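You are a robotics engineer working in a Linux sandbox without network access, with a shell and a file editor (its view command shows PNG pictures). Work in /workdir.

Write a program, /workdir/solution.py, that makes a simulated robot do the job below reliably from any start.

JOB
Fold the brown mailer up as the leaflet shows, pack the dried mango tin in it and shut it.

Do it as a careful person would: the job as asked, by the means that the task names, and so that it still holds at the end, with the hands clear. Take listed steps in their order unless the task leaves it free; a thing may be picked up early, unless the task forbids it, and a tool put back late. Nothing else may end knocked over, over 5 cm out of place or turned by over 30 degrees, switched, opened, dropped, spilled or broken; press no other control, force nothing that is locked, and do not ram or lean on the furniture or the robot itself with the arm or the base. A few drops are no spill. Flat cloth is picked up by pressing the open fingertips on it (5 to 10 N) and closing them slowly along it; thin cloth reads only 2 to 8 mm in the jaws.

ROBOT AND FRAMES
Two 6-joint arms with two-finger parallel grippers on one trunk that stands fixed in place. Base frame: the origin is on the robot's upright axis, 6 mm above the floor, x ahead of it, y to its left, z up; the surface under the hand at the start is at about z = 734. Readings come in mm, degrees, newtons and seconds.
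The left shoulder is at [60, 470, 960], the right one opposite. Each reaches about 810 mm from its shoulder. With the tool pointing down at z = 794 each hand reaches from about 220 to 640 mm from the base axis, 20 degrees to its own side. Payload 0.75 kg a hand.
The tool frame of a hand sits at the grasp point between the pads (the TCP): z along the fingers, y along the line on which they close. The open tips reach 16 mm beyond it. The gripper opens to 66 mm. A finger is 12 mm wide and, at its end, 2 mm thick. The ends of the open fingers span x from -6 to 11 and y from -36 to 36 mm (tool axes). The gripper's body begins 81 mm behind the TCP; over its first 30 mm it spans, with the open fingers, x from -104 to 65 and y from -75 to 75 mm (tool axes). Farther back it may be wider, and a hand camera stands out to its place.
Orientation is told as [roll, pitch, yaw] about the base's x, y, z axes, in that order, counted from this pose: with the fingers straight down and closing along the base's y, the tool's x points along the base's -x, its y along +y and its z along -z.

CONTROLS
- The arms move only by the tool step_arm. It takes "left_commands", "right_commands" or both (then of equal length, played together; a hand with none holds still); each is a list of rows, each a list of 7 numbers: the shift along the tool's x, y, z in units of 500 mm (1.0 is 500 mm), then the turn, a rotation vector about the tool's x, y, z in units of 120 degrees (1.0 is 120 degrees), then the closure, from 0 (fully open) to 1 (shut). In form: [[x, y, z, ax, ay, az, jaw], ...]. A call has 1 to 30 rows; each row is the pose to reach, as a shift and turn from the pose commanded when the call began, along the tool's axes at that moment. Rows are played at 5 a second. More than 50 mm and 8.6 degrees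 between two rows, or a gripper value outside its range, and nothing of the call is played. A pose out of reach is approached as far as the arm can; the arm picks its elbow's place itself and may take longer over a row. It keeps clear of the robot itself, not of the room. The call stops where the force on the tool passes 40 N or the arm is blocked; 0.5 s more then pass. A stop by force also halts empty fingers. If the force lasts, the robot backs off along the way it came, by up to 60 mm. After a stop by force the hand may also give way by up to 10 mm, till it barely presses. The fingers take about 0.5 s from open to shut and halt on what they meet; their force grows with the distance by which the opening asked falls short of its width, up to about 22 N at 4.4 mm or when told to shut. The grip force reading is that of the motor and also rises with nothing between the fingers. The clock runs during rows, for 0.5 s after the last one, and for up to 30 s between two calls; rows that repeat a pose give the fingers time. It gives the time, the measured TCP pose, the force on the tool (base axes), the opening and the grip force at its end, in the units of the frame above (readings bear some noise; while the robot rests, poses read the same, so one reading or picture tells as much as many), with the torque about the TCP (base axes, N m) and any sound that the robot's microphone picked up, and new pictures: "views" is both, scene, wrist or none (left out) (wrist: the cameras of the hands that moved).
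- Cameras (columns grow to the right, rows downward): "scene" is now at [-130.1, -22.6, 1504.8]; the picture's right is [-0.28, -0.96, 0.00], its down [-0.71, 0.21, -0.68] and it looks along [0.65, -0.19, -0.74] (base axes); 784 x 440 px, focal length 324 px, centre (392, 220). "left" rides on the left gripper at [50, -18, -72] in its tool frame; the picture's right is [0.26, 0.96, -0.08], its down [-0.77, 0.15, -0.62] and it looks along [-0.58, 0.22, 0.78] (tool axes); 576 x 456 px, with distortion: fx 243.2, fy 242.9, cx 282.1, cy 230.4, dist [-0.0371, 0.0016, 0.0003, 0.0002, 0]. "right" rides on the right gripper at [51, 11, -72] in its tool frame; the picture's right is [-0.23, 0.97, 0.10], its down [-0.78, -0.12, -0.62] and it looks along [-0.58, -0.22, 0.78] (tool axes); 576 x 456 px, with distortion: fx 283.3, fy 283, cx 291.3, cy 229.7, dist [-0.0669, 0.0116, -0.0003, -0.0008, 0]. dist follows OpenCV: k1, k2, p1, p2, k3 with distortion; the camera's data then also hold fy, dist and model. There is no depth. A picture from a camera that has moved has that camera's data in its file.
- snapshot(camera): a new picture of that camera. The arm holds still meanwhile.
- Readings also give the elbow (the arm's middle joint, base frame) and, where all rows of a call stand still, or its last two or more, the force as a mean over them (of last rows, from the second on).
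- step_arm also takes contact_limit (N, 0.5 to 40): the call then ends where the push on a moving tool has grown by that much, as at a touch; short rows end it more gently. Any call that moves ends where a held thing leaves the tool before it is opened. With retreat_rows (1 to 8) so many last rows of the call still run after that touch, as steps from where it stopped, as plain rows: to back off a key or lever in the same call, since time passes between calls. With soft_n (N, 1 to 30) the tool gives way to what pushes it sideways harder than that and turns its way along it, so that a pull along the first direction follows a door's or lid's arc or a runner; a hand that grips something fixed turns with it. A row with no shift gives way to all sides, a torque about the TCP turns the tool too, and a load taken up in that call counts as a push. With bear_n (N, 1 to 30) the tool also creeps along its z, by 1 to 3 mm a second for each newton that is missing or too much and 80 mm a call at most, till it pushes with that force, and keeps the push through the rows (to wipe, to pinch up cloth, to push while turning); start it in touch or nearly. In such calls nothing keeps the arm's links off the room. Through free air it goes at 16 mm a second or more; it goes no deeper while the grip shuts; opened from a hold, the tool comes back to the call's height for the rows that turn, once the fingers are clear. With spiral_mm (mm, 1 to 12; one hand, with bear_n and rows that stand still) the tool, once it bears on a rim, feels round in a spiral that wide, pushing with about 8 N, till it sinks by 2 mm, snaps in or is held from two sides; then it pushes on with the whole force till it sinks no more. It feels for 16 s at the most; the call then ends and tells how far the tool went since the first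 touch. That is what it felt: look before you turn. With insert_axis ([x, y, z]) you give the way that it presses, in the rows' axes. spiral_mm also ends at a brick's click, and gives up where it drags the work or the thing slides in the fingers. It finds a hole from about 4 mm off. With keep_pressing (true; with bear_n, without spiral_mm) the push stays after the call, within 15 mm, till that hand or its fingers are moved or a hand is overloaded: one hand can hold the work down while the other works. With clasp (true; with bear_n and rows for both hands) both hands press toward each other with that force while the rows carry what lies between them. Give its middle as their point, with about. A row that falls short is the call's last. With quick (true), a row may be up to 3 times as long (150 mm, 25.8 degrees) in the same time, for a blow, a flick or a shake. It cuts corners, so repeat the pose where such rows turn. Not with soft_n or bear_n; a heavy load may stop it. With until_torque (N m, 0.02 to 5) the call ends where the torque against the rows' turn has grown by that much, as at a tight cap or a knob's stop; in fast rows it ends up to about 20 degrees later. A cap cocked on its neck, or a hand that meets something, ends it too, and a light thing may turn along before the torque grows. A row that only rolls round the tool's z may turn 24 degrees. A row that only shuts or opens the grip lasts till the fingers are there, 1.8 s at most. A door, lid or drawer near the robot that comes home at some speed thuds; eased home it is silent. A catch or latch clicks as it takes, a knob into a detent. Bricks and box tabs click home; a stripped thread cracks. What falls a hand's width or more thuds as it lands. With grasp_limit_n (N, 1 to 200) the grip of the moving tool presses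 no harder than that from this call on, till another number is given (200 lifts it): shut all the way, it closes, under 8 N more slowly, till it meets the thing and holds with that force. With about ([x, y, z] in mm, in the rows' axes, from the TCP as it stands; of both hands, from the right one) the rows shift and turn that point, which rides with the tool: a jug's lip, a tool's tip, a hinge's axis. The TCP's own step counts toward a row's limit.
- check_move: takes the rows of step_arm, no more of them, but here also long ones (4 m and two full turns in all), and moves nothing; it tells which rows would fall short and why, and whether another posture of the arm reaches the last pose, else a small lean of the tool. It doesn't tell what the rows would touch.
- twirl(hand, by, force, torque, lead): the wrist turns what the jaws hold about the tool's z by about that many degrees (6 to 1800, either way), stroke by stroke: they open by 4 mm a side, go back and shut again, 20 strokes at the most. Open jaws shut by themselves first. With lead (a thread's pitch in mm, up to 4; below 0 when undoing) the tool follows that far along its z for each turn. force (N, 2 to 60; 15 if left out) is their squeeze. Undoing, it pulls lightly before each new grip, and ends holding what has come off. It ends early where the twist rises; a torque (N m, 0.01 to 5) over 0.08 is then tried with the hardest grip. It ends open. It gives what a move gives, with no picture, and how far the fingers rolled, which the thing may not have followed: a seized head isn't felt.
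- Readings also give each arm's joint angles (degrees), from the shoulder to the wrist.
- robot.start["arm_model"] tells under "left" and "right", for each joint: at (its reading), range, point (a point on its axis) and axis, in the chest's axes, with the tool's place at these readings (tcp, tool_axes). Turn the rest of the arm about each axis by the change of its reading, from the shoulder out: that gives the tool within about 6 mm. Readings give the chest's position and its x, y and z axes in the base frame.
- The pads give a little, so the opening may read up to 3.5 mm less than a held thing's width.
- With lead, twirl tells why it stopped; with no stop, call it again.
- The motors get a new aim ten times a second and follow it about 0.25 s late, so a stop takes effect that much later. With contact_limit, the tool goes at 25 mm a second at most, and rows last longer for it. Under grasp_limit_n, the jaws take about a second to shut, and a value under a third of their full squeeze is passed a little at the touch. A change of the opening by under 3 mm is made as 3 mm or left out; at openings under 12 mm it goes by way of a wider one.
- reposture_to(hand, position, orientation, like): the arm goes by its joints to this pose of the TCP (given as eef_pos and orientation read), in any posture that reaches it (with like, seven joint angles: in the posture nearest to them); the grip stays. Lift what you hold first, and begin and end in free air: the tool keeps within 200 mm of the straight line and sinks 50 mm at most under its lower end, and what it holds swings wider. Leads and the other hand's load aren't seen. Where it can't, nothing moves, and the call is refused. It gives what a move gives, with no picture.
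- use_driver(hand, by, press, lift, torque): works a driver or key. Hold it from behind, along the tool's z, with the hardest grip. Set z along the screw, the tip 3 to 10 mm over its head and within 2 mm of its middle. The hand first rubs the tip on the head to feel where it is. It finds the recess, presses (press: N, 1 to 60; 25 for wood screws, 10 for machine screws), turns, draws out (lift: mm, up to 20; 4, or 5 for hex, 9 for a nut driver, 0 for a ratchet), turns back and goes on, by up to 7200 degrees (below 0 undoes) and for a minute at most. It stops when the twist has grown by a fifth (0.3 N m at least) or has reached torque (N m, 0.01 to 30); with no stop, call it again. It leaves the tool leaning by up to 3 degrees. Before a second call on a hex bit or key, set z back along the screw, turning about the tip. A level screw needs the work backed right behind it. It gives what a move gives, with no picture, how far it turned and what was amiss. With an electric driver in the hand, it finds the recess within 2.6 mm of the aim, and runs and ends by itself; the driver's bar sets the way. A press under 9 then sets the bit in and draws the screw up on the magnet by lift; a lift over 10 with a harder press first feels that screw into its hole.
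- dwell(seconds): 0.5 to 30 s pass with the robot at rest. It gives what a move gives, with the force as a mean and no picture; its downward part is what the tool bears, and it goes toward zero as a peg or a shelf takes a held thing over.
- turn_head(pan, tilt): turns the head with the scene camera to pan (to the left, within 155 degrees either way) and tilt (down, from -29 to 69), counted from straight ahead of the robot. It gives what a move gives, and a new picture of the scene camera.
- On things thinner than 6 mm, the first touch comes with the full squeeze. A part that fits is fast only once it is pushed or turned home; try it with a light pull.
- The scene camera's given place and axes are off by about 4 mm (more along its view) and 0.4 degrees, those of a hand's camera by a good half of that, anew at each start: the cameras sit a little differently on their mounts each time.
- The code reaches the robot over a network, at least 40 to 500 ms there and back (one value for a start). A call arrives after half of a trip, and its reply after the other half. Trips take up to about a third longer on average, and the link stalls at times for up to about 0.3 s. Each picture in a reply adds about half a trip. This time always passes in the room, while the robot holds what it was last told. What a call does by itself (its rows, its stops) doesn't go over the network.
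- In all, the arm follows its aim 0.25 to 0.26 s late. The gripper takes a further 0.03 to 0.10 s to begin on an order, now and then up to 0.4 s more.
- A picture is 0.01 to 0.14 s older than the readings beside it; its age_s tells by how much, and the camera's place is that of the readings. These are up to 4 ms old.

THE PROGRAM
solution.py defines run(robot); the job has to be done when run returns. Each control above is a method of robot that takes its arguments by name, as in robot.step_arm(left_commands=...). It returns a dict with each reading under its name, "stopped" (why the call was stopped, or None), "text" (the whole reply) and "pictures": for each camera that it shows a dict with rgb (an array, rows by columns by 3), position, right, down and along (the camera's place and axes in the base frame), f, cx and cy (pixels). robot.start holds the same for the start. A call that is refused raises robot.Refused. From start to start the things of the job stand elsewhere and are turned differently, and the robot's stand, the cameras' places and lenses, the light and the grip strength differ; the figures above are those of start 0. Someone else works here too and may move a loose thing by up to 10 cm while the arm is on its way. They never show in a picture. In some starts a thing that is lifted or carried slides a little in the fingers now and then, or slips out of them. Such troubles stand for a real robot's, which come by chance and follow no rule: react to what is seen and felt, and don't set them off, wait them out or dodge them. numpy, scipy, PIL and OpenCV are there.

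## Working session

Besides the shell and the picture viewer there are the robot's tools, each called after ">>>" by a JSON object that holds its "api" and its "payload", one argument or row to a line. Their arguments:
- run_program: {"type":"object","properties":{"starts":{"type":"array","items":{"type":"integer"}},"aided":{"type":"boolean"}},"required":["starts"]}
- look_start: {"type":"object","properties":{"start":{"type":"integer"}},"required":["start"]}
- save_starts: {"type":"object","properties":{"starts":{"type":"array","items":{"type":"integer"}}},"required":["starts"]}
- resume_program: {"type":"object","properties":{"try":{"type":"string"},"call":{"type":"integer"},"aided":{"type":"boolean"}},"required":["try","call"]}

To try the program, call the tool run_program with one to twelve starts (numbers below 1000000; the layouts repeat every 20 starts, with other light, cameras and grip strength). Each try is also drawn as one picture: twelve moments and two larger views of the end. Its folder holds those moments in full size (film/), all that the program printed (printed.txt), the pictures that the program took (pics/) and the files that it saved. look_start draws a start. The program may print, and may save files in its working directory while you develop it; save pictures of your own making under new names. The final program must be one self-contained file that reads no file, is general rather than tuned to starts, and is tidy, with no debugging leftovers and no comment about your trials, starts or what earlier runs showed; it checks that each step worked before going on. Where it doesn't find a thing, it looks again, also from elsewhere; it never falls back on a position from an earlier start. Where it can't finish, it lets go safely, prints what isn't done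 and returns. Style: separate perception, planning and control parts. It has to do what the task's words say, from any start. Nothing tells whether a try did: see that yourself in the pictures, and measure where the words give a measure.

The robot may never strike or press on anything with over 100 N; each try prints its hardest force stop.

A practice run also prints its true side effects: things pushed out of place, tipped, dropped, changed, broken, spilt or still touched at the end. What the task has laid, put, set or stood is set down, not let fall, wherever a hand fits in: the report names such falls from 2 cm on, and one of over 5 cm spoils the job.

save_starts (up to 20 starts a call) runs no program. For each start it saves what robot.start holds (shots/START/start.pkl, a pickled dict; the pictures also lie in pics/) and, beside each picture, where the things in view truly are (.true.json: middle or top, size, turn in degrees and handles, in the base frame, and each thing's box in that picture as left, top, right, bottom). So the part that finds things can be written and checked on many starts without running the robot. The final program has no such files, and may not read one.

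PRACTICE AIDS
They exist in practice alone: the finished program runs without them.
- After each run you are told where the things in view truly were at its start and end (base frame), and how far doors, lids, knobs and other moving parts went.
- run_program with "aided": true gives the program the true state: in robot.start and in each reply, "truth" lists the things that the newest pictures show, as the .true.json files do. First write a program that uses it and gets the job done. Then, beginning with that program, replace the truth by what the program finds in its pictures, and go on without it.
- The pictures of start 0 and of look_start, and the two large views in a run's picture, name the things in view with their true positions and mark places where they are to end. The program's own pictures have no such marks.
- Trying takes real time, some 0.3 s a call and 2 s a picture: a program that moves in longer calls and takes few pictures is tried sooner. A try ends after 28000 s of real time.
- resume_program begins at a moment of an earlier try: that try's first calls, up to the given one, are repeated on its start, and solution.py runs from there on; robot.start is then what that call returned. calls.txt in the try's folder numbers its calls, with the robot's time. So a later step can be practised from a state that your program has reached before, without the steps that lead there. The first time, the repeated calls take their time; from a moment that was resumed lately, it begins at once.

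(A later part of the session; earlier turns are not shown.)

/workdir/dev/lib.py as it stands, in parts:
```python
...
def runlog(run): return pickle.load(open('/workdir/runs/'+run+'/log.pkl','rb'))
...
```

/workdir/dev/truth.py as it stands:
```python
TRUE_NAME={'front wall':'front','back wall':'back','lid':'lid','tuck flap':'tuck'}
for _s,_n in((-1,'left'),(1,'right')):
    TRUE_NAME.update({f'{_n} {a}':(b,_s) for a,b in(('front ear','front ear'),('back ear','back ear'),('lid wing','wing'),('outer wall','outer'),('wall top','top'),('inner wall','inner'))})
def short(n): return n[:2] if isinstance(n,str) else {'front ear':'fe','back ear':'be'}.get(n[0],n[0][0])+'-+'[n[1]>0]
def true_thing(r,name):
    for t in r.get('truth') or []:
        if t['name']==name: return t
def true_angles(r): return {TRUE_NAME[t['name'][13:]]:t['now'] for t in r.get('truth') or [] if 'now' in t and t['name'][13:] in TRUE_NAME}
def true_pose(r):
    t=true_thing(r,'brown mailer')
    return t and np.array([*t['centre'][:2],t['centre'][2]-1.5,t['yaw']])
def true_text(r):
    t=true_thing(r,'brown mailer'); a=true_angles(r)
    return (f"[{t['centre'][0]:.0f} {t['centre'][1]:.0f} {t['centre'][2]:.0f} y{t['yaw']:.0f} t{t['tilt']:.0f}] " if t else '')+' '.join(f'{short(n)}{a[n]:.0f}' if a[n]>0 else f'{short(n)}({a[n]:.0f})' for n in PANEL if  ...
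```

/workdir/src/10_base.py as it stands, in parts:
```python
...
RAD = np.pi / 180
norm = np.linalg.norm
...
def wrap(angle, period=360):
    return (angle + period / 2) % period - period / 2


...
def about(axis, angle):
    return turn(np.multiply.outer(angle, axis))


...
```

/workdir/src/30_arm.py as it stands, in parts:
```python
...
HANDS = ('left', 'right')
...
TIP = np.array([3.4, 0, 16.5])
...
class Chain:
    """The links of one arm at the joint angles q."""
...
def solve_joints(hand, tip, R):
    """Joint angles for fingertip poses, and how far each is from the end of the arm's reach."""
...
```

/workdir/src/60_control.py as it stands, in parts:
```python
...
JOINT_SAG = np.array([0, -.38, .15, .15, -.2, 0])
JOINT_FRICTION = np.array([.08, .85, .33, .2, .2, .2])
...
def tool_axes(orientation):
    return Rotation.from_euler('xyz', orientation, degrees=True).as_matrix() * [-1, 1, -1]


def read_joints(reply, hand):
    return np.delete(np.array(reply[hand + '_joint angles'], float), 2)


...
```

View /tmp/m.png

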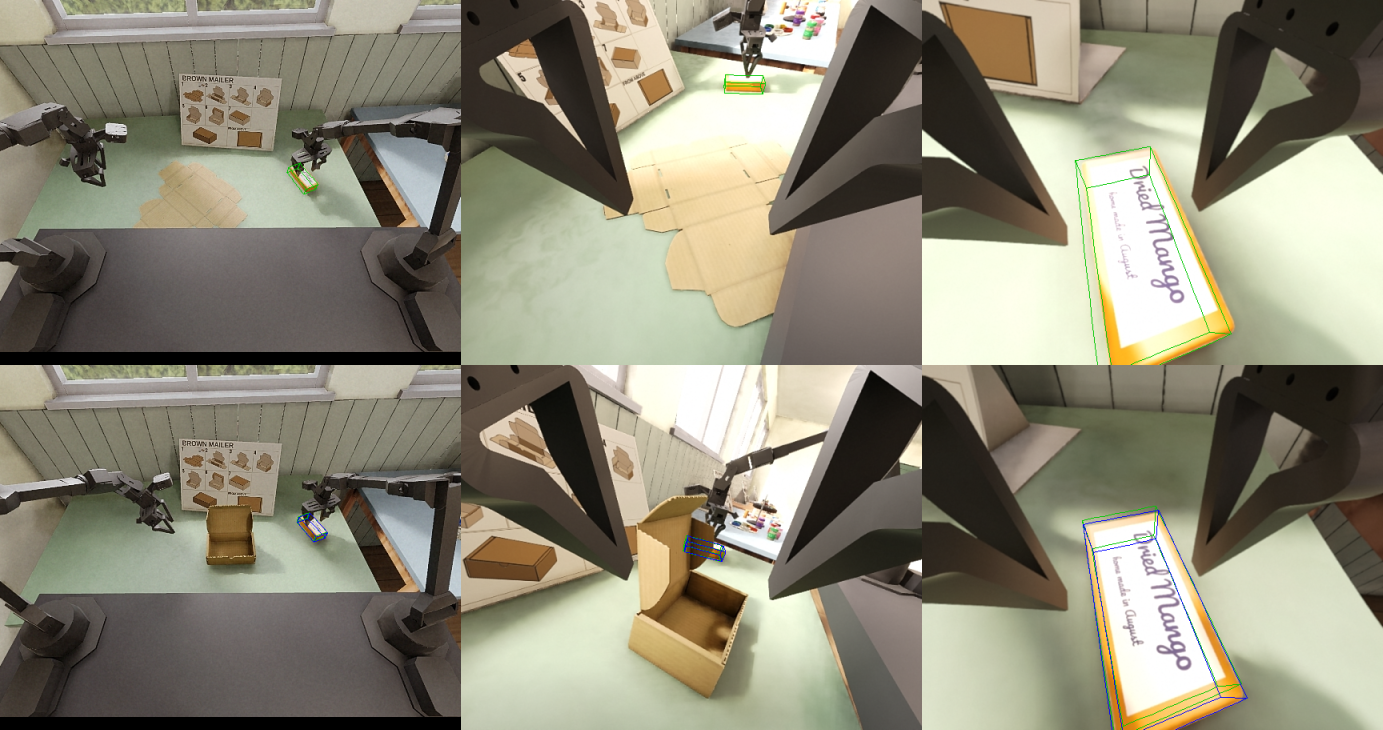

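```bash
cd /workdir && sed -n 1,190p src/40_belief.py
```

```text
# ======================================================================================
# Perception: one Gaussian belief over the mailer and the errors of arms and cameras
# ======================================================================================
FIELD_NODES = grid([220, 400, 580], [-100, 80, 260, 440], [740, 920, 1100])
N_TOOL = 15 + 3 * len(FIELD_NODES) + 6


def error_basis(hand, q):
    """How the true fingertip pose differs from the read one: a known part, and a matrix for the unknowns."""
    chain = Chain(hand, q)
    by_joint = np.hstack([chain.levers * RAD, chain.axes]).T
    shift = np.eye(6)[:, :3]
    by_stand = np.hstack([np.cross(np.eye(3), chain.tip - SHOULDER[hand]) * RAD, np.eye(3)]).T
    by_length = shift @ np.stack([chain.upper[:, 2], chain.fore[:, 2], chain.R[:, 2]], 1)
    field = unit(np.exp(-(norm(chain.tip * [1, SIDE[hand], 1] - FIELD_NODES, axis=1) / 200) ** 2))
    basis = np.hstack([by_joint * [.4, .15, .15, 1.6, 1.6, 2.5], by_stand * .15, by_length * 2, shift * 3,
                       np.kron(shift, field) * 2.8, np.diag([.9, .9, .9, .3, .3, .3])])
    wrist_load = -np.cross(chain.axes[4], chain.R @ [-.059, 0, .76])[2]
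    return -.45 * wrist_load * by_joint[:, 4], basis


class Belief:
    def __init__(self):
        sizes = [('mailer', N_MAILER), ('scene', 6)] + [(hand, N_TOOL) for hand in HANDS]
        sizes += [((hand, 'mount'), 6) for hand in HANDS]
        ends = np.cumsum([size for _, size in sizes])
        self.part = {name: np.arange(end - size, end) for (name, size), end in zip(sizes, ends)}
        self.x, self.P = np.zeros(ends[-1]), np.eye(ends[-1])
        self.last_tip = {hand: np.zeros(3) for hand in HANDS}
        self.site = self.tin = self.tin_at_tray = None

    @property
    def mailer(self):
        return Mailer(self.x)

    def twin(self):
        other = copy(self)
        other.x, other.P = self.x.copy(), self.P.copy()
        return other

    def reset(self, index, value, spread):
        self.x[index] = value
        self.P[index, :] = self.P[:, index] = 0
        self.P[index, index] = np.square(spread)

    def expect(self, angles, spread):
        """These creases have been worked on and should now stand about so."""
        self.reset([crease(name) for name in angles], list(angles.values()), spread)

    def loosen(self, shift, yaw, bend=0):
        """The mailer may have slid by about this much, and creases that are bent may have given."""
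        spreads = np.r_[shift, shift, 0, yaw, bend * np.clip(abs(self.x[4:N_MAILER]) / 10, .1, 1)]
        self.P[:N_MAILER, :N_MAILER] += np.diag(spreads ** 2)

    def arm_error(self, hand, q):
        known, basis = error_basis(hand, q)
        return known + basis @ self.x[self.part[hand]]

    def true_pose(self, hand, q):
        chain, error = Chain(hand, q), self.arm_error(hand, q)
        return chain.tip + error[:3], turn(error[3:]) @ chain.R

    def arrive(self, hand, q):
        """The part of an arm's error that holds only nearby fades as the hand travels."""
        tip, local = Chain(hand, q).tip, self.part[hand][-6:]
        kept = .9 * np.exp(-.5 * (norm(tip - self.last_tip[hand]) / 60) ** 2)
        self.last_tip[hand] = tip
        self.x[local] *= kept
        self.P[local, :] *= kept
        self.P[:, local] *= kept
        self.P[local, local] += 1 - kept ** 2

    def camera_error(self, name, position, q):
        """The shift and turn of a camera as a known part plus a matrix times x, and the point of turning."""
        matrix = np.zeros((6, len(self.x)))
        if name == 'scene':
            matrix[:, self.part[name]] = np.diag([5, 5, 5, .45, .45, .45])
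            return np.zeros(6), matrix, position
        chain = Chain(name, q)
        known, matrix[:, self.part[name]] = error_basis(name, q)
        lever = np.cross(chain.R.T, chain.tip - position).T * RAD
        matrix[:, self.part[name, 'mount']] = np.block([[chain.R * 2.6, lever * .25], [0 * chain.R, chain.R * .25]])
        return known, matrix, chain.tip

    def absorb(self, H, information, pull):
        """Take in a measurement of H @ x, given by its information matrix and the pull of its residuals."""
        PH = self.P @ H.T
        gain = PH @ np.linalg.inv(np.eye(len(H)) + information @ H @ PH)
        self.x += gain @ pull
        self.P -= gain @ information @ PH.T
        self.P = (self.P + self.P.T) / 2

    def touch(self, hand, q, height):
        """The fingertips are known to be this high over the table."""
        self.arrive(hand, q)
        H = np.zeros((1, len(self.x)))
        H[0, 2], H[0, self.part[hand]] = -1, error_basis(hand, q)[1][2]
        miss = height - (self.true_pose(hand, q)[0][2] - self.x[2])
        self.absorb(H, np.eye(1), np.array([miss]))


def sample(image, pixels):
    pixels = np.clip(pixels, -9, 9999).astype(np.float32).reshape((-1,) + pixels.shape[-2:])
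    return cv2.remap(image, pixels[..., 0], pixels[..., 1], cv2.INTER_LINEAR, borderMode=cv2.BORDER_REPLICATE)


def slopes(image, blur):
    image = cv2.GaussianBlur(image, (0, 0), blur)
    return np.dstack([cv2.Sobel(image, -1, 1, 0), cv2.Sobel(image, -1, 0, 1)]) / 8


class View:
    """One picture, its camera as the belief corrects it, and what of the robot may be in the way."""

    def __init__(self, name, reply, belief):
        self.name, self.data = name, reply['pictures'][name]
        self.rgb = self.data['rgb'].astype(np.float32)
        self.size = np.array(self.rgb.shape[1::-1])
        self.white = np.percentile(self.rgb[::4, ::4, :2].mean(2), 97)
        self.logs = logs = np.log(self.rgb + .15 * self.white)
        self.fields = {}
        self.redness, self.lightness = logs[..., 0] - logs[..., 1], logs[..., :2].mean(2)
        joints = {hand: read_joints(reply, hand) for hand in HANDS}
        self.known, self.matrix, self.pivot = belief.camera_error(name, np.array(self.data['position']),
                                                                  joints.get(name))
        self.correct(self.known + self.matrix @ belief.x)
        self.solids = [(np.zeros(3), np.eye(3), DECK)]
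        if belief.tin is not None:
            self.solids.append((np.r_[belief.tin[:2], belief.x[2]], about(Z, belief.tin[2]), TIN_BOX))
        for hand, q in joints.items():
            boxes, chain = hand_boxes(hand, reply[hand + '_width']), Chain(hand, q)
            boxes = boxes[:8] + [[-2], [2]] if hand == name else boxes + [[-4], [4]]
            self.solids.append((*belief.true_pose(hand, q), boxes))
            if hand != name:
                self.solids.append((chain.elbow, chain.fore, np.array([[[-35, -45, -30], [35, 45, 300]]])))

    def correct(self, error):
        R = turn(error[3:])
        self.eye = self.pivot + R @ (self.data['position'] - self.pivot) + error[:3]
        self.axes = R @ np.stack([self.data[key] for key in ('right', 'down', 'along')], 1)

    def project(self, points):
        data, local = self.data, (points - self.eye) @ self.axes
        depth = np.maximum(local[..., 2], .5 * norm(local[..., :2], axis=-1) + 1e-6)
        x, y = local[..., 0] / depth, local[..., 1] / depth
        k1, k2, p1, p2, k3 = data.get('dist', np.zeros(5))
        r = x * x + y * y
        swell = 1 + r * (k1 + r * (k2 + r * k3)) + 2 * (p1 * y + p2 * x)
        return np.stack([(x * swell + p2 * r) * data['f'] + data['cx'],
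                         (y * swell + p1 * r) * data.get('fy', data['f']) + data['cy']], -1)

    def inside(self, pixels):
        return ((pixels > 3) & (pixels < self.size - 4)).all(-1)

    def sees(self, points):
        seen = self.inside(self.project(points))
        for p, R, boxes in self.solids:
            seen[seen] = ~box_hides((self.eye - p) @ R, (points[seen] - p) @ R, boxes)
        return seen

    def edge_strength(self, pixels, normals, rim, blur, contrast=1):
        """0 to 1: a fall in redness across the mailer's rim, a change in lightness across its other edges."""
        if blur not in self.fields:
            self.fields[blur] = np.dstack([slopes(self.redness, blur) / -.10, slopes(self.lightness, blur) / .15])
            self.fields[blur] *= 2.5 * np.hypot(blur, 1)
        field = sample(self.fields[blur], pixels).reshape(pixels.shape[:-1] + (4,))
        slope = np.where(rim[..., None], field[..., :2], field[..., 2:])
        across = dot(slope, normals)
        across = np.where(rim, np.maximum(across, 0), abs(across))
        return np.tanh(across / contrast) * (across ** 2 / (dot(slope, slope) + 1e-6)) ** 2 * self.inside(pixels)


class Edges:
    """The edges of the mailer that one view should show."""

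    def __init__(self, view, mailer, chosen=slice(None)):
        panels = EDGE_PANEL[chosen]
        points, faces = mailer.locate(panels, EDGE_POINT[chosen]), mailer.R[panels][:, :, 2]
        outward = apply(mailer.R[panels], EDGE_NORMAL[chosen])
        along, rays = np.cross(faces, outward), unit(points - view.eye)
        aside = unit(np.cross(along, rays))
        aside *= np.sign(dot(aside, outward))[:, None]
        points = points + faces * np.sign(dot(faces, aside))[:, None] * CARD / 2
        seen = view.sees(points) & (abs(dot(along, rays)) < .95)
        panels, points, along, aside, faces = (part[seen] for part in (panels, points, along, aside, faces))
        distance = norm(points - view.eye, axis=1)
        pixel = distance[:, None] / view.data['f']
        near, behind = mailer.cast(view.eye, unit(points + aside * .5 - view.eye))
        far, _ = mailer.cast(view.eye, unit(points + aside * (1.5 + 2 * pixel) - view.eye))
        rim = np.isinf(near) & np.isinf(far)
```

```bash
cd /workdir && cat > /tmp/a.py <<'E'
exec(open('/workdir/dev/lib.py').read())
L=runlog('109_start40')
for n in list(range(244,259)):
    r=L[n]; d=r['state'][1]['right']; print(n,(read_joints(r,'right')-d['q']).round(2),d['sense'].round(1),read_joints(r,'right').round(),r['stopped'], len(r['call'][1].get('right_commands',[])))
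print(L[249]['text'][:1500])
E
python3 /tmp/a.py
```

```text
244 [ 0.19  0.38 -0.16  0.7  -0.09 -0.22] [-1. -1.  1. -1.  1. -1.] [ 25.  31. 102.  76.  52. -30.] None 9
245 [ 0.19  0.38 -0.06  0.7   0.01 -0.32] [-1. -1.  1. -1.  1. -1.] [ 25.  31. 102.  76.  52. -30.] None 0
246 [ 0.19  0.38 -0.06  0.7   0.01 -0.32] [-1. -1.  1. -1.  1. -1.] [ 25.  31. 102.  76.  52. -30.] None 0
247 [-0.21  0.21 -0.23  0.64  0.27 -0.41] [ 1. -1.  1. -1.  1. -1.] [ 28.   8. 111.  40.  53. -64.] None 13
248 [-0.21  0.21 -0.23  0.64  0.27 -0.41] [ 1. -1.  1. -1.  1. -1.] [ 28.   8. 111.  40.  53. -64.] None 1
249 [ 0.09  0.65 -0.17  1.23  0.01 -0.5 ] [-1.  1. -1. -1.  1.  1.] [16. 34. 88.  1. 58. -7.] None 11
250 [ 0.09  0.65 -0.17  1.13  0.01 -0.4 ] [-1.  1. -1. -1.  1.  1.] [16. 34. 88.  0. 58. -7.] None 1
251 [ 0.19  0.43  0.18  1.09 -0.49 -0.24] [ 1.   1.   1.  -0.3 -1.   1. ] [16. 35. 90.  0. 56. -6.] None 1
252 [ 0.19  0.43  0.28  1.09 -0.59 -0.24] [ 1.   1.   1.  -0.3 -1.   1. ] [16. 35. 90.  0. 56. -6.] None 1
253 [ 0.2   0.61  0.32  1.09 -0.61 -0.23] [ 1.   1.   0.5 -0.3 -0.8  1. ] [16. 35. 90.  0. 56. -6.] None 1
254 [ 0.31  0.67  0.01  1.09 -0.16 -0.12] [ 1.   1.   1.  -0.3 -1.   0.9] [17. 40. 90.  0. 51. -6.] None 6
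255 [ 0.21  0.77  0.01  1.29 -0.26 -0.32] [ 1.   1.   1.  -0.3 -1.   0.9] [16. 40. 90.  1. 51. -6.] None 6
256 [ 0.21  0.56 -0.16  1.04  0.1  -0.43] [-0.8 -1.  -1.  -1.   1.   1. ] [17. 33. 88.  2. 59. -6.] None 10
257 [-0.13 -0.13  0.13  0.82 -0.11 -0.83] [ 1. -1.  1.  1. -1. -1.] [ 28.   8. 112.  40.  53. -65.] None 11
258 [-0.13 -0.13  0.13  0.92 -0.11 -0.83] [ 1. -1.  1.  1. -1. -1.] [ 28.   8. 112.  40.  53. -65.] None 1
time: 785.8
left_eef_pos: [365.2, 200.1, 936.0]
left_orientation: [-12.7, -29.6, -68.2]
left_wrist_force: [4.6, -2.5, -1.2]
left_torque: [0.07, -0.18, 0.07]
left_width: 65.9
left_grasp_force: 0.0
left_joint angles: [27.9, 5.8, 0.0, 113.5, 37.2, 52.3, -64.8]
left_elbow: [138.9, 427.9, 1252.0]
right_eef_pos: [514.6, -341.2, 814.4]
right_orientation: [0.5, 0.1, 22.1]
right_wrist_force: [-6.9, -1.1, 0.9]
right_torque: [0.08, -0.15, -0.02]
right_width: 65.9
right_grasp_force: 0.0
right_joint angles: [15.6, 34.5, 0.0, 87.6, 0.6, 58.1, -6.8]
right_elbow: [271.0, -411.0, 1173.9]
right joints allow a turn about the tool's z of: [180.0, -170.0]
chest position: [-0.2, -0.1, 959.9]
chest axes: [[1.0, 0.0, 0.0], [0.0, 1.0, 0.0], [0.0, 0.0, 1.0]]
head pan, tilt: [0.0, 52.0]
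```

```bash
cd /workdir && cat > dev/resid.py <<'E'
exec(open('/workdir/dev/lib.py').read())
for run in sys.argv[1:]:
  run=os.path.basename(run); L=runlog(run)
  for h in HANDS:
    E=[];S=[];T=[];Q=[]
    for n,r in L.items():
        if n<2 or 'state' not in r or not r['pics']: continue
        d=r['state'][1][h]
        if norm(d['push'])>0 or r[h+'_width']<20: continue
        q=read_joints(r,h); E.append(q-d['q']); S.append(d['sense']); T.append(Chain(h,q).tip-Chain(h,d['q']).tip); Q.append(q)
    E,S,T=map(np.array,(E,S,T))
    fit=np.array([np.linalg.lstsq(np.c_[np.ones(len(S)),S[:,k]],E[:,k],rcond=None)[0] for k in range(6)])
    res=E-fit[:,0]-fit[:,1]*S
    print(run[4:],h[0],'bias',fit[:,0].round(2),'fr',fit[:,1].round(2),'res',res.std(0).round(2),'tip',T.mean(0).round(1),T.std(0).round(1))
E
python3 dev/resid.py runs/109* runs/102*
```

```text
start35 l bias [ 0.01 -0.2   0.12 -0.2  -0.3   0.15] fr [-0.06  0.28 -0.    0.07  0.03  0.15] res [0.12 0.22 0.25 0.2  0.19 0.27] tip [0.5 0.5 0.6] [0.8 0.8 2.1]
start35 r bias [-0.05 -0.04  0.13  0.45 -0.01 -0.14] fr [-0.05  0.44 -0.12  0.03 -0.    0.11] res [0.14 0.44 0.56 0.21 0.32 0.31] tip [-0.7  0.6  1. ] [1.1 1.  3.3]
start37 l bias [-0.25 -0.27  0.24  0.64 -0.36 -0.51] fr [-0.28  0.6  -0.02  0.02 -0.1  -0.04] res [0.26 0.24 0.24 0.1  0.28 0.25] tip [-0.3 -1.2 -0.6] [1.  1.3 2.2]
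start37 r bias [-0.07  0.01 -0.01  0.72  0.03 -0.45] fr [ 0.    0.23 -0.12 -0.42  0.08 -0.25] res [0.2  0.29 0.31 0.21 0.26 0.4 ] tip [-0.2  1.   1. ] [1.8 1.3 2.8]
start40 l bias [-0.08 -0.34  0.3   0.45 -0.31 -0.31] fr [-0.05  0.49 -0.13  0.04  0.03  0.08] res [0.27 0.28 0.26 0.23 0.27 0.34] tip [-0.5 -0.8  0.2] [1.1 1.2 2.7]
start40 r bias [-0.14 -0.09  0.33  0.71 -0.38 -0.43] fr [-0.01  0.42 -0.11  0.03 -0.    0.14] res [0.21 0.27 0.25 0.18 0.31 0.25] tip [-0.6  1.3 -1.1] [0.9 1.  2.8]
start41 l bias [ 0.05 -0.17  0.18 -0.14 -0.22  0.11] fr [-0.09  0.38 -0.01  0.24  0.07  0.12] res [0.22 0.34 0.31 0.38 0.32 0.26] tip [-0.5  0.3  0.8] [1.1 2.  2.6]
start41 r bias [-0.16 -0.25  0.44  0.99 -0.05 -0.69] fr [ 0.06  0.19 -0.07  0.05  0.18  0.27] res [0.27 0.26 0.27 0.28 0.36 0.29] tip [-1.6  0.7  1.1] [1.3 1.3 2. ]
start51 l bias [ 0.09 -0.12  0.09  0.27 -0.25 -0.02] fr [-0.02  0.24 -0.13  0.04  0.09  0.11] res [0.15 0.36 0.34 0.22 0.21 0.26] tip [-0.2 -1.2  0.9] [1.2 0.9 1.9]
start51 r bias [-0.04  0.   -0.    0.54  0.02 -0.31] fr [-0.03  0.27 -0.04  0.02  0.    0.1 ] res [0.18 0.31 0.35 0.14 0.24 0.23] tip [-0.3  1.2  1.1] [1.  1.1 2.4]
start77 l bias [-0.07 -0.05  0.1   0.16  0.14 -0.03] fr [-0.06  0.39  0.07  0.05  0.15  0.16] res [0.36 0.29 0.28 0.67 0.38 0.59] tip [-0.6  0.1  0.4] [1.  1.3 3.6]
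start77 r bias [ 0.03 -0.14  0.03 -0.18 -0.01  0.22] fr [-0.08  0.31 -0.09 -0.1   0.03  0.11] res [0.15 0.54 0.38 0.39 0.34 0.33] tip [ 0.  -0.2  0.7] [1.2 1.3 3.8]
start27 l bias [-0.15 -0.09  0.17  0.63 -0.08 -0.41] fr [0.04 0.24 0.02 0.03 0.09 0.18] res [0.27 0.34 0.37 0.23 0.27 0.37] tip [-0.4 -0.4  1. ] [1.1 1.4 2. ]
start27 r bias [ 0.09 -0.08 -0.    0.21  0.07 -0.03] fr [-0.01  0.28  0.06  0.02 -0.06 -0.05] res [0.15 0.2  0.27 0.3  0.24 0.32] tip [-0.6  1.   1.4] [0.9 1.  1.9]
start28 l bias [-0.01 -0.16  0.15 -0.18 -0.27  0.11] fr [-0.04  0.31  0.02  0.19  0.07  0.18] res [0.13 0.29 0.22 0.45 0.28 0.27] tip [0.5 0.7 0.7] [1.1 1.6 2.2]
start28 r bias [-0.02 -0.07  0.14  0.68 -0.02 -0.41] fr [ 0.01  0.22 -0.05  0.01  0.04  0.05] res [0.2  0.24 0.21 0.29 0.23 0.4 ] tip [-0.9  1.2  0.6] [0.8 1.2 2.2]
start57 l bias [-0.21 -0.69  0.9   0.96 -0.28 -0.73] fr [0.04 0.41 0.04 0.15 0.11 0.2 ] res [0.28 0.33 0.33 0.49 0.4  0.52] tip [-2.1  0.7  2.5] [1.  1.4 2.8]
start57 r bias [-0.04  0.02 -0.52  0.15  0.32 -0.28] fr [-0.09  0.26 -0.2   0.03  0.07  0.05] res [0.16 0.16 0.28 0.23 0.23 0.34] tip [1.8 1.7 4. ] [1.2 1.4 2.8]
start7 l bias [-0.07 -0.06  0.12  0.59 -0.11 -0.27] fr [0.02 0.27 0.02 0.1  0.12 0.2 ] res [0.17 0.34 0.4  0.22 0.26 0.23] tip [-0.3 -0.9  1.2] [1.2 1.2 1.8]
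start7 r bias [-0.02  0.16 -0.24  0.13 -0.02  0.03] fr [-0.06  0.24  0.06 -0.01  0.14  0.03] res [0.16 0.31 0.42 0.25 0.34 0.38] tip [0.8 0.8 0.8] [1.2 1.2 1.8]
start8 l bias [-0.02 -0.15  0.02  0.08 -0.04 -0.09] fr [-0.06  0.26  0.08  0.1   0.    0.08] res [0.18 0.3  0.28 0.24 0.25 0.34] tip [-0.  -0.1  1.3] [1.2 1.2 1.9]
start8 r bias [-0.08 -0.14  0.06  0.54 -0.02 -0.39] fr [-0.01  0.3  -0.06  0.02  0.04 -0.02] res [0.22 0.26 0.29 0.31 0.3  0.41] tip [-0.   0.8  1.8] [1.1 1.2 2.2]
```

```bash
cd /workdir && cat > dev/grasps.py <<'E'
exec(open('/workdir/dev/lib.py').read())
rows=[]
for run in sys.argv[1:]:
  run=os.path.basename(run)
  try: L=runlog(run)
  except Exception: continue
  for n in L:
    for h in HANDS:
      if n-2 in L and 50<L[n][h+'_width']<58 and L[n-1][h+'_width']>64 and 'state' in L[n] and L[n]['state'][1][h]['gap']==0:
        a,b=true_thing(L[n-2],'dried mango tin'),true_thing(L[n],'dried mango tin')
        if not a or not b or a['tilt']>3: continue
        ac=about(Z,a['yaw'])@Y
        def lag(k): return (Chain(h,read_joints(L[k],h)).tip-Chain(h,L[k]['state'][1][h]['q']).tip)@ac
        off=(np.array(b['centre'])-a['centre'])@ac
        rows.append((off,lag(n-2),lag(n-1),lag(n),wrap(b['yaw']-a['yaw'])))
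        if abs(off)>2.5: print(run,n,h,np.round(rows[-1],1))
R=np.array(rows); print(len(R),'rms',np.sqrt((R**2).mean(0)),'minus hover lag',np.sqrt(((R[:,0]-R[:,1])**2).mean()),'minus end lag',np.sqrt(((R[:,0]-R[:,3])**2).mean()),np.sort(abs(R[:,0]-R[:,3]))[-6:])
E
python3 dev/grasps.py runs/09[0-9]* runs/10[0-9]*
```

```text
090_start1 8 right [-3.  -0.4 -2.2 -2.6  0. ]
090_start1 234 right [-4.1 -2.3 -2.9 -3.4  0. ]
090_start18 230 right [-3.2 -4.1 -3.7 -3.2  0. ]
090_start19 8 right [3.1 2.1 2.6 2.7 0. ]
090_start19 246 right [2.8 3.  2.7 2.4 0. ]
090_start5 223 right [4.1 4.3 3.7 3.8 0. ]
094_start0 10 right [-3.1 -2.  -3.3 -3.3  0. ]
102_start28 295 right [4.1 2.7 2.8 3.4 0. ]
102_start8 284 right [3.6 1.6 2.7 3.  0. ]
105_start57 413 left [-3.  -4.5 -3.3 -3.1  0. ]
107_start57 258 left [-2.8 -1.2 -2.3 -2.2  0. ]
107_start57 273 left [5.  1.4 5.4 5.1 1. ]
107_start57 300 right [ 2.9 -1.   1.5  2.3  0. ]
109_start35 224 right [-2.8 -1.4 -2.2 -2.5  0. ]
109_start37 9 right [ 4.1  2.   2.5  2.  -1. ]
109_start37 57 right [2.8 3.  3.3 2.9 0. ]
109_start37 81 right [3.9 5.2 4.7 3.6 0. ]
109_start40 20 right [-3.1 -3.1 -3.5 -3.3  0. ]
109_start41 224 right [-5.  -2.3 -4.5 -4.5  0. ]
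109_start51 247 right [-5.  -2.6 -4.  -4.2 -1. ]
72 rms [2.23 2.13 2.3  2.21 0.31] minus hover lag 1.7091601819577915 minus end lag 1.0333945231036987 [1.79 2.07 2.08 2.09 3.13 4.95]
```

```bash
cd /workdir && cat > /tmp/a.py <<'E'
exec(open('/workdir/dev/lib.py').read())
for run,n,h in (('109_start41',224,'right'),('109_start51',247,'right'),('102_start28',295,'right'),('090_start5',223,'right'),('107_start57',273,'left')):
  L=runlog(run); a=true_thing(L[n-2],'dried mango tin'); ac=about(Z,a['yaw'])@Y
  print(run,h,ac.round(1),L[0 if 0 in L else n][h+'_orientation'],read_joints(L[0 if 0 in L else n],h))
  for k in range(n-5,n):
    r=L[k]; d=r['state'][1][h]; e=read_joints(r,h)-d['q']; print('  ',k,e.round(2),d['sense'].round(1),(e*(Chain(h,d['q']).levers@ac)*RAD).round(1))
E
python3 /tmp/a.py; sed -n 1,54p src/30_arm.py
```

```text
109_start41 right [ 0.6 -0.8  0. ] [-1.0, 0.5, 0.2] [66.4 48.8 35.9  0.1 96.4 66.1]
   219 [-0.28 -0.24  0.14  0.82  0.22 -0.79] [ 1. -1.  1. -1. -1. -1.] [ 2.   0.  -0.2 -1.7 -0.5  0. ]
   220 [-0.23  0.42  0.33  1.33 -0.14 -0.74] [-1.  1. -1. -1.  1.  1.] [ 2.1 -0.4 -0.6 -4.5  0.2  0. ]
   221 [-0.23  0.42  0.33  1.13 -0.14 -0.64] [-1.  1. -1. -1.  1.  1.] [ 2.1 -0.4 -0.6 -3.8  0.2  0. ]
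   222 [-0.13  0.58 -0.42  1.08  0.08 -0.3 ] [ 1.  1.  1. -1. -1.  1.] [ 1.2 -0.6  0.8 -3.6 -0.1  0. ]
   223 [ 0.04  0.34  0.28  1.07 -0.27 -0.3 ] [ 1.   1.   1.  -0.9 -1.   1. ] [-0.4 -0.4 -0.5 -3.5  0.3  0. ]
109_start51 right [ 0.8 -0.6  0. ] [-0.8, 0.5, 0.2] [54.  25.9 71.5  0.  83.7 53.7]
   242 [ 0.04  0.34  0.07  0.73  0.12 -0.01] [-1.  1. -1. -1.  1.  1.] [-0.3 -0.7 -0.3 -1.8 -0.3  0. ]
   243 [ 0.14  0.27 -0.73  0.97  0.69 -0.57] [-1.   0.5  1.  -1.  -1.   1. ] [-1.1 -0.5  2.9 -2.3 -1.8  0. ]
   244 [ 0.14  0.27 -0.73  0.97  0.59 -0.57] [-1.   0.5  1.  -1.  -1.   1. ] [-1.1 -0.5  2.9 -2.3 -1.6  0. ]
   245 [ 0.14  0.27 -0.73  0.97  0.59 -0.57] [-1.   0.5  1.  -1.  -1.   1. ] [-1.1 -0.5  2.9 -2.3 -1.6  0. ]
   246 [ 0.17  0.27  0.12  0.98 -0.22 -0.12] [-1.  1.  1.  1. -1. -1.] [-1.2 -0.7 -0.5 -2.2  0.6  0. ]
102_start28 right [-0.9  0.3  0. ] [-0.8, 0.4, 0.1] [61.1 20.4 60.9  0.  99.6 60.9]
   290 [ 0.04  0.41  0.    1.45 -0.03 -0.93] [-1.  1. -1. -1. -1.  1.] [ 0.2  1.   0.   2.3 -0.1 -0.1]
   291 [ 0.01  0.38 -0.19  1.39  0.19 -1.1 ] [ 1.  1.  1. -1. -1.  1.] [ 0.   1.  -1.2  2.2  0.6 -0.1]
   292 [ 0.01  0.38 -0.19  1.39  0.09 -1.1 ] [ 1.  1.  1. -1. -1.  1.] [ 0.   1.  -1.2  2.2  0.3 -0.1]
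   293 [ 0.1   0.42 -0.07  1.19 -0.07 -0.81] [ 1.   0.3  1.  -1.  -1.   1. ] [ 0.4  1.1 -0.4  1.9 -0.2 -0. ]
   294 [ 0.11  0.36 -0.12  1.1   0.13 -0.72] [ 0.7  1.   1.  -1.  -1.   1. ] [ 0.4  1.2 -0.8  1.6  0.4 -0. ]
090_start5 right [0. 1. 0.] [-0.9, 0.4, 0.2] [ 61.7  24.9  55.4   0.  100.7  61.5]
   218 [ 0.07  0.64 -0.23  1.14  0.11 -0.34] [-1.  1. -1. -1.  1.  1.] [ 0.6 -0.7  0.5  3.8 -0.2 -0. ]
   219 [ 0.24  0.4   0.35  1.06 -0.38 -0.13] [-1.   1.  -1.   0.3 -1.  -1. ] [ 2.2 -0.4 -0.7  3.5  0.6 -0. ]
   220 [ 0.24  0.4   0.35  1.06 -0.38 -0.13] [-1.   1.  -1.   0.3 -1.  -1. ] [ 2.2 -0.4 -0.7  3.5  0.6 -0. ]
   221 [ 0.11  0.4   0.23  1.06 -0.47 -0.45] [-0.4  1.  -1.   0.3  0.5 -1. ] [ 1.  -0.4 -0.5  3.5  0.7 -0. ]
   222 [ 0.04  0.7  -0.34  1.16  0.1  -0.23] [-0.9  1.   1.   0.2 -1.  -1. ] [ 0.3 -0.9  0.7  3.8 -0.1 -0. ]
107_start57 left [1. 0. 0.] [0.8, 1.2, 93.3] [ 57.   50.5  63.8   1.5  65.  149.6]
   268 [ 0.05  1.07 -0.11 -1.23 -0.38  0.28] [ 1.  1. -1. -1.  1.  1.] [-0.4 -0.5  0.3  3.9  0.7  0. ]
   269 [0. 0. 0. 0. 0. 0.] [-1.   1.  -1.  -0.8 -1.  -1. ] [-0. -0. -0. -0. -0.  0.]
   270 [-0.09  0.31 -0.55  0.12  0.04  0.14] [ 0.5 -1.   1.   1.  -1.  -1. ] [ 0.7 -0.4  1.5 -0.4 -0.1  0. ]
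   271 [-0.09  0.31 -0.55  0.12  0.04  0.14] [ 0.5 -1.   1.   1.  -1.  -1. ] [ 0.7 -0.4  1.5 -0.4 -0.1  0. ]
   272 [-0.52 -0.41 -0.57  0.3   0.23  0.01] [-0.7  1.   1.   1.  -1.  -1. ] [ 4.3  0.7  1.7 -0.9 -0.4  0. ]
# ======================================================================================
# Model of the arms
# ======================================================================================
HANDS = ('left', 'right')
OTHER = {'left': 'right', 'right': 'left'}
SIDE = {'left': 1, 'right': -1}
SHOULDER = {hand: np.array([60.1, 470 * SIDE[hand], 959.9]) for hand in HANDS}
UPPER_ARM, FOREARM, HAND_LENGTH = np.array([60., 0, 300]), 300., 199.7
JOINT_LOW, JOINT_HIGH = np.array([-175, -104, 2, -175, -105, -175]), np.array([175, 70, 178, 175, 126, 175])
TIP = np.array([3.4, 0, 16.5])
OPEN = 66.
DECK_EDGE = 181.
DECK = np.array([[[-300, -600, 772], [DECK_EDGE, 600, 836]]])

Pose = namedtuple('Pose', 'p R gap push', defaults=(0., np.zeros(3)))
Pose.__doc__ = 'A hand: the point between its fingertips, its axes, its opening, the force it exerts.'


class Chain:
    """The links of one arm at the joint angles q."""

    def __init__(self, hand, q):
        s = -SIDE[hand]
        steps = turn([s * q[0] * Z, q[1] * Y, q[2] * Y, s * q[3] * Z, q[4] * Y, s * q[5] * Z])
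        frames = [steps[0]]
        for step in steps[1:]:
            frames.append(frames[-1] @ step)
        self.upper, self.fore, self.R = frames[1], frames[2], frames[5]
        self.elbow = SHOULDER[hand] + self.upper @ UPPER_ARM
        self.wrist = self.elbow + self.fore[:, 2] * FOREARM
        self.tcp = self.wrist + self.R[:, 2] * HAND_LENGTH
        self.tip = self.tcp + self.R @ TIP
        self.axes = apply(np.array(frames), [s * Z, Y, Y, s * Z, Y, s * Z])
        joints = np.array([SHOULDER[hand]] * 2 + [self.elbow] + [self.wrist] * 3)
        self.levers = np.cross(self.axes, self.tip - joints)


def solve_joints(hand, tip, R):
    """Joint angles for fingertip poses, and how far each is from the end of the arm's reach."""
    s, upper, crank = -SIDE[hand], norm(UPPER_ARM), atan2(UPPER_ARM[0], UPPER_ARM[2])
    wrist = tip - R @ (TIP + Z * HAND_LENGTH) - SHOULDER[hand]
    span = norm(wrist, axis=-1)
    waist, slope = atan2(wrist[..., 1], wrist[..., 0]), acos(wrist[..., 2] / span)
    near = acos((upper ** 2 + span ** 2 - FOREARM ** 2) / (2 * upper * span))
    far = acos((FOREARM ** 2 + span ** 2 - upper ** 2) / (2 * FOREARM * span))
    W = np.swapaxes(about(Z, waist) @ about(Y, slope + far), -1, -2) @ R
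    q = [s * waist, slope - near - crank, near + far + crank, s * atan2(W[..., 1, 2], W[..., 0, 2]),
         acos(W[..., 2, 2]), s * atan2(W[..., 2, 1], -W[..., 2, 0])]
    return np.stack(q, -1), upper + FOREARM - span


def flipped_wrist(q):
    return wrap(q * [1, 1, 1, 1, -1, 1] + [0, 0, 0, 180, 0, 180])
```

```bash
cd /workdir && cat > /tmp/a.py <<'E'
exec(open('/workdir/dev/lib.py').read())
from scipy.optimize import least_squares
D=[]
for run in sorted(glob.glob('/workdir/runs/09[0-9]*')+glob.glob('/workdir/runs/10[0-9]*')):
  run=os.path.basename(run)
  try: L=runlog(run)
  except Exception: continue
  if 0 not in L or len(L)<150: continue
  for h in HANDS:
    rows=[]
    for n,r in L.items():
        if r['stopped'] or 'out of reach' in r['text']: break
        if n<2 or 'state' not in r: continue
        d=r['state'][1][h]
        if np.abs(read_joints(r,h)-d['q']).max()<1e-6: break
        if not r['pics'] or norm(d['push'])>0 or r[h+'_width']<20 or abs(d['q'][4])<25: continue
        rows.append((read_joints(r,h),d['sense'],d['sent'][0],d['sent'][1]))
    if len(rows)>15: D.append((h,read_joints(L[0],h),np.array(L[0][h+'_eef_pos']),tool_axes(L[0][h+'_orientation']),*map(np.array,zip(*rows))))
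print(len(D))
pickle.dump(D,open('/tmp/D.pkl','wb'))
LV=[np.array([Chain(d[0],q).levers for q in d[4]])*RAD for d in D]
def res(x,free=True):
    S0=np.r_[0,x[0:4],0]*free; S=x[4:10]; F=x[10:16]; out=[]
    for (h,q0,p0,R0,Q,Se,P,R),lv in zip(D,LV):
        a,b=Chain(h,q0),Chain(h,q0+S0); TR=b.R@a.R.T
        Pc=(P-a.tcp)@TR.T+b.tcp; Rc=TR@R
        qc=solve_joints(h,Pc+Rc@TIP,Rc)[0]
        e=Q-(qc-S-F*Se); out.append(np.c_[e,np.einsum('nk,nkj->nj',e,lv)])
    return out
for free in (False,True):
    s=least_squares(lambda x:np.r_[np.concatenate([(o*[2,2,2,2,2,1,1,1,1]).ravel() for o in res(x,free)]),x*.1],np.zeros(16))
    o=res(s.x,free); print(s.x[:4],s.x[4:10],s.x[10:]); print(' all',np.vstack(o).std(0),'\n bias',np.array([k.mean(0) for k in o]).std(0))
E
python3 /tmp/a.py
```

```text
28
[0. 0. 0. 0.] [ 0.01 -0.31  0.05 -0.17 -0.12  0.21] [0.11 0.62 0.39 0.13 0.15 0.1 ]
 all [0.21 0.33 0.33 0.42 0.3  0.4  1.12 1.26 1.56] 
 bias [0.08 0.13 0.14 0.37 0.12 0.27 0.6  0.53 0.71]
[-0.89 -0.17 -0.04  0.05] [-0.05 -1.16 -0.1   0.03  0.01  0.01] [0.1  0.62 0.39 0.14 0.15 0.12]
 all [0.18 0.33 0.3  0.22 0.26 0.3  1.07 1.03 1.55] 
 bias [0.07 0.13 0.12 0.12 0.09 0.14 0.43 0.37 0.75]
```

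```bash
cd /workdir && cat >> /tmp/a.py <<'E'
def ev(S0,S,F):
    o=res(np.r_[np.array(S0)[1:5],S,F]); print('mean',np.vstack(o).mean(0),'\n all',np.vstack(o).std(0),'\n bias',np.array([k.mean(0) for k in o]).std(0))
ev(np.zeros(6),JOINT_SAG,JOINT_FRICTION)
for S,k in (([0,-1.18,-.12,0,0,0],.8),([0,-1.15,-.1,0,0,0],.85),([0,-1.1,-.05,0,0,0],.9),([0,-1.05,-.1,0,0,0],1)):
    ev(k*np.array(S),S,JOINT_FRICTION)
E
python3 /tmp/a.py | tail -15
```

```text
mean [-0.04 -0.2   0.13  0.38 -0.13 -0.27 -0.25  0.33  0.77] 
 all [0.21 0.43 0.33 0.42 0.3  0.41 1.19 1.37 2.38] 
 bias [0.08 0.12 0.14 0.37 0.12 0.26 0.64 0.75 0.77]
mean [ 0.08 -0.15 -0.06 -0.13 -0.05 -0.02  0.15  0.19  0.73] 
 all [0.18 0.43 0.31 0.22 0.27 0.31 1.11 1.08 2.32] 
 bias [0.08 0.13 0.12 0.12 0.1  0.14 0.45 0.4  0.71]
mean [ 0.09 -0.09 -0.05 -0.14 -0.06 -0.01  0.05  0.19  0.24] 
 all [0.18 0.43 0.31 0.22 0.27 0.31 1.11 1.07 2.35] 
 bias [0.08 0.13 0.13 0.11 0.1  0.14 0.45 0.39 0.7 ]
mean [ 0.1  -0.03 -0.03 -0.13 -0.06 -0.01 -0.1   0.2  -0.28] 
 all [0.19 0.43 0.32 0.23 0.27 0.32 1.12 1.09 2.35] 
 bias [0.08 0.13 0.13 0.12 0.1  0.15 0.48 0.42 0.67]
mean [ 0.1   0.07 -0.04 -0.17 -0.07  0.01 -0.13  0.17 -1.01] 
 all [0.19 0.43 0.31 0.22 0.27 0.31 1.11 1.07 2.48] 
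 bias [0.09 0.13 0.12 0.1  0.1  0.14 0.43 0.38 0.7 ]
```

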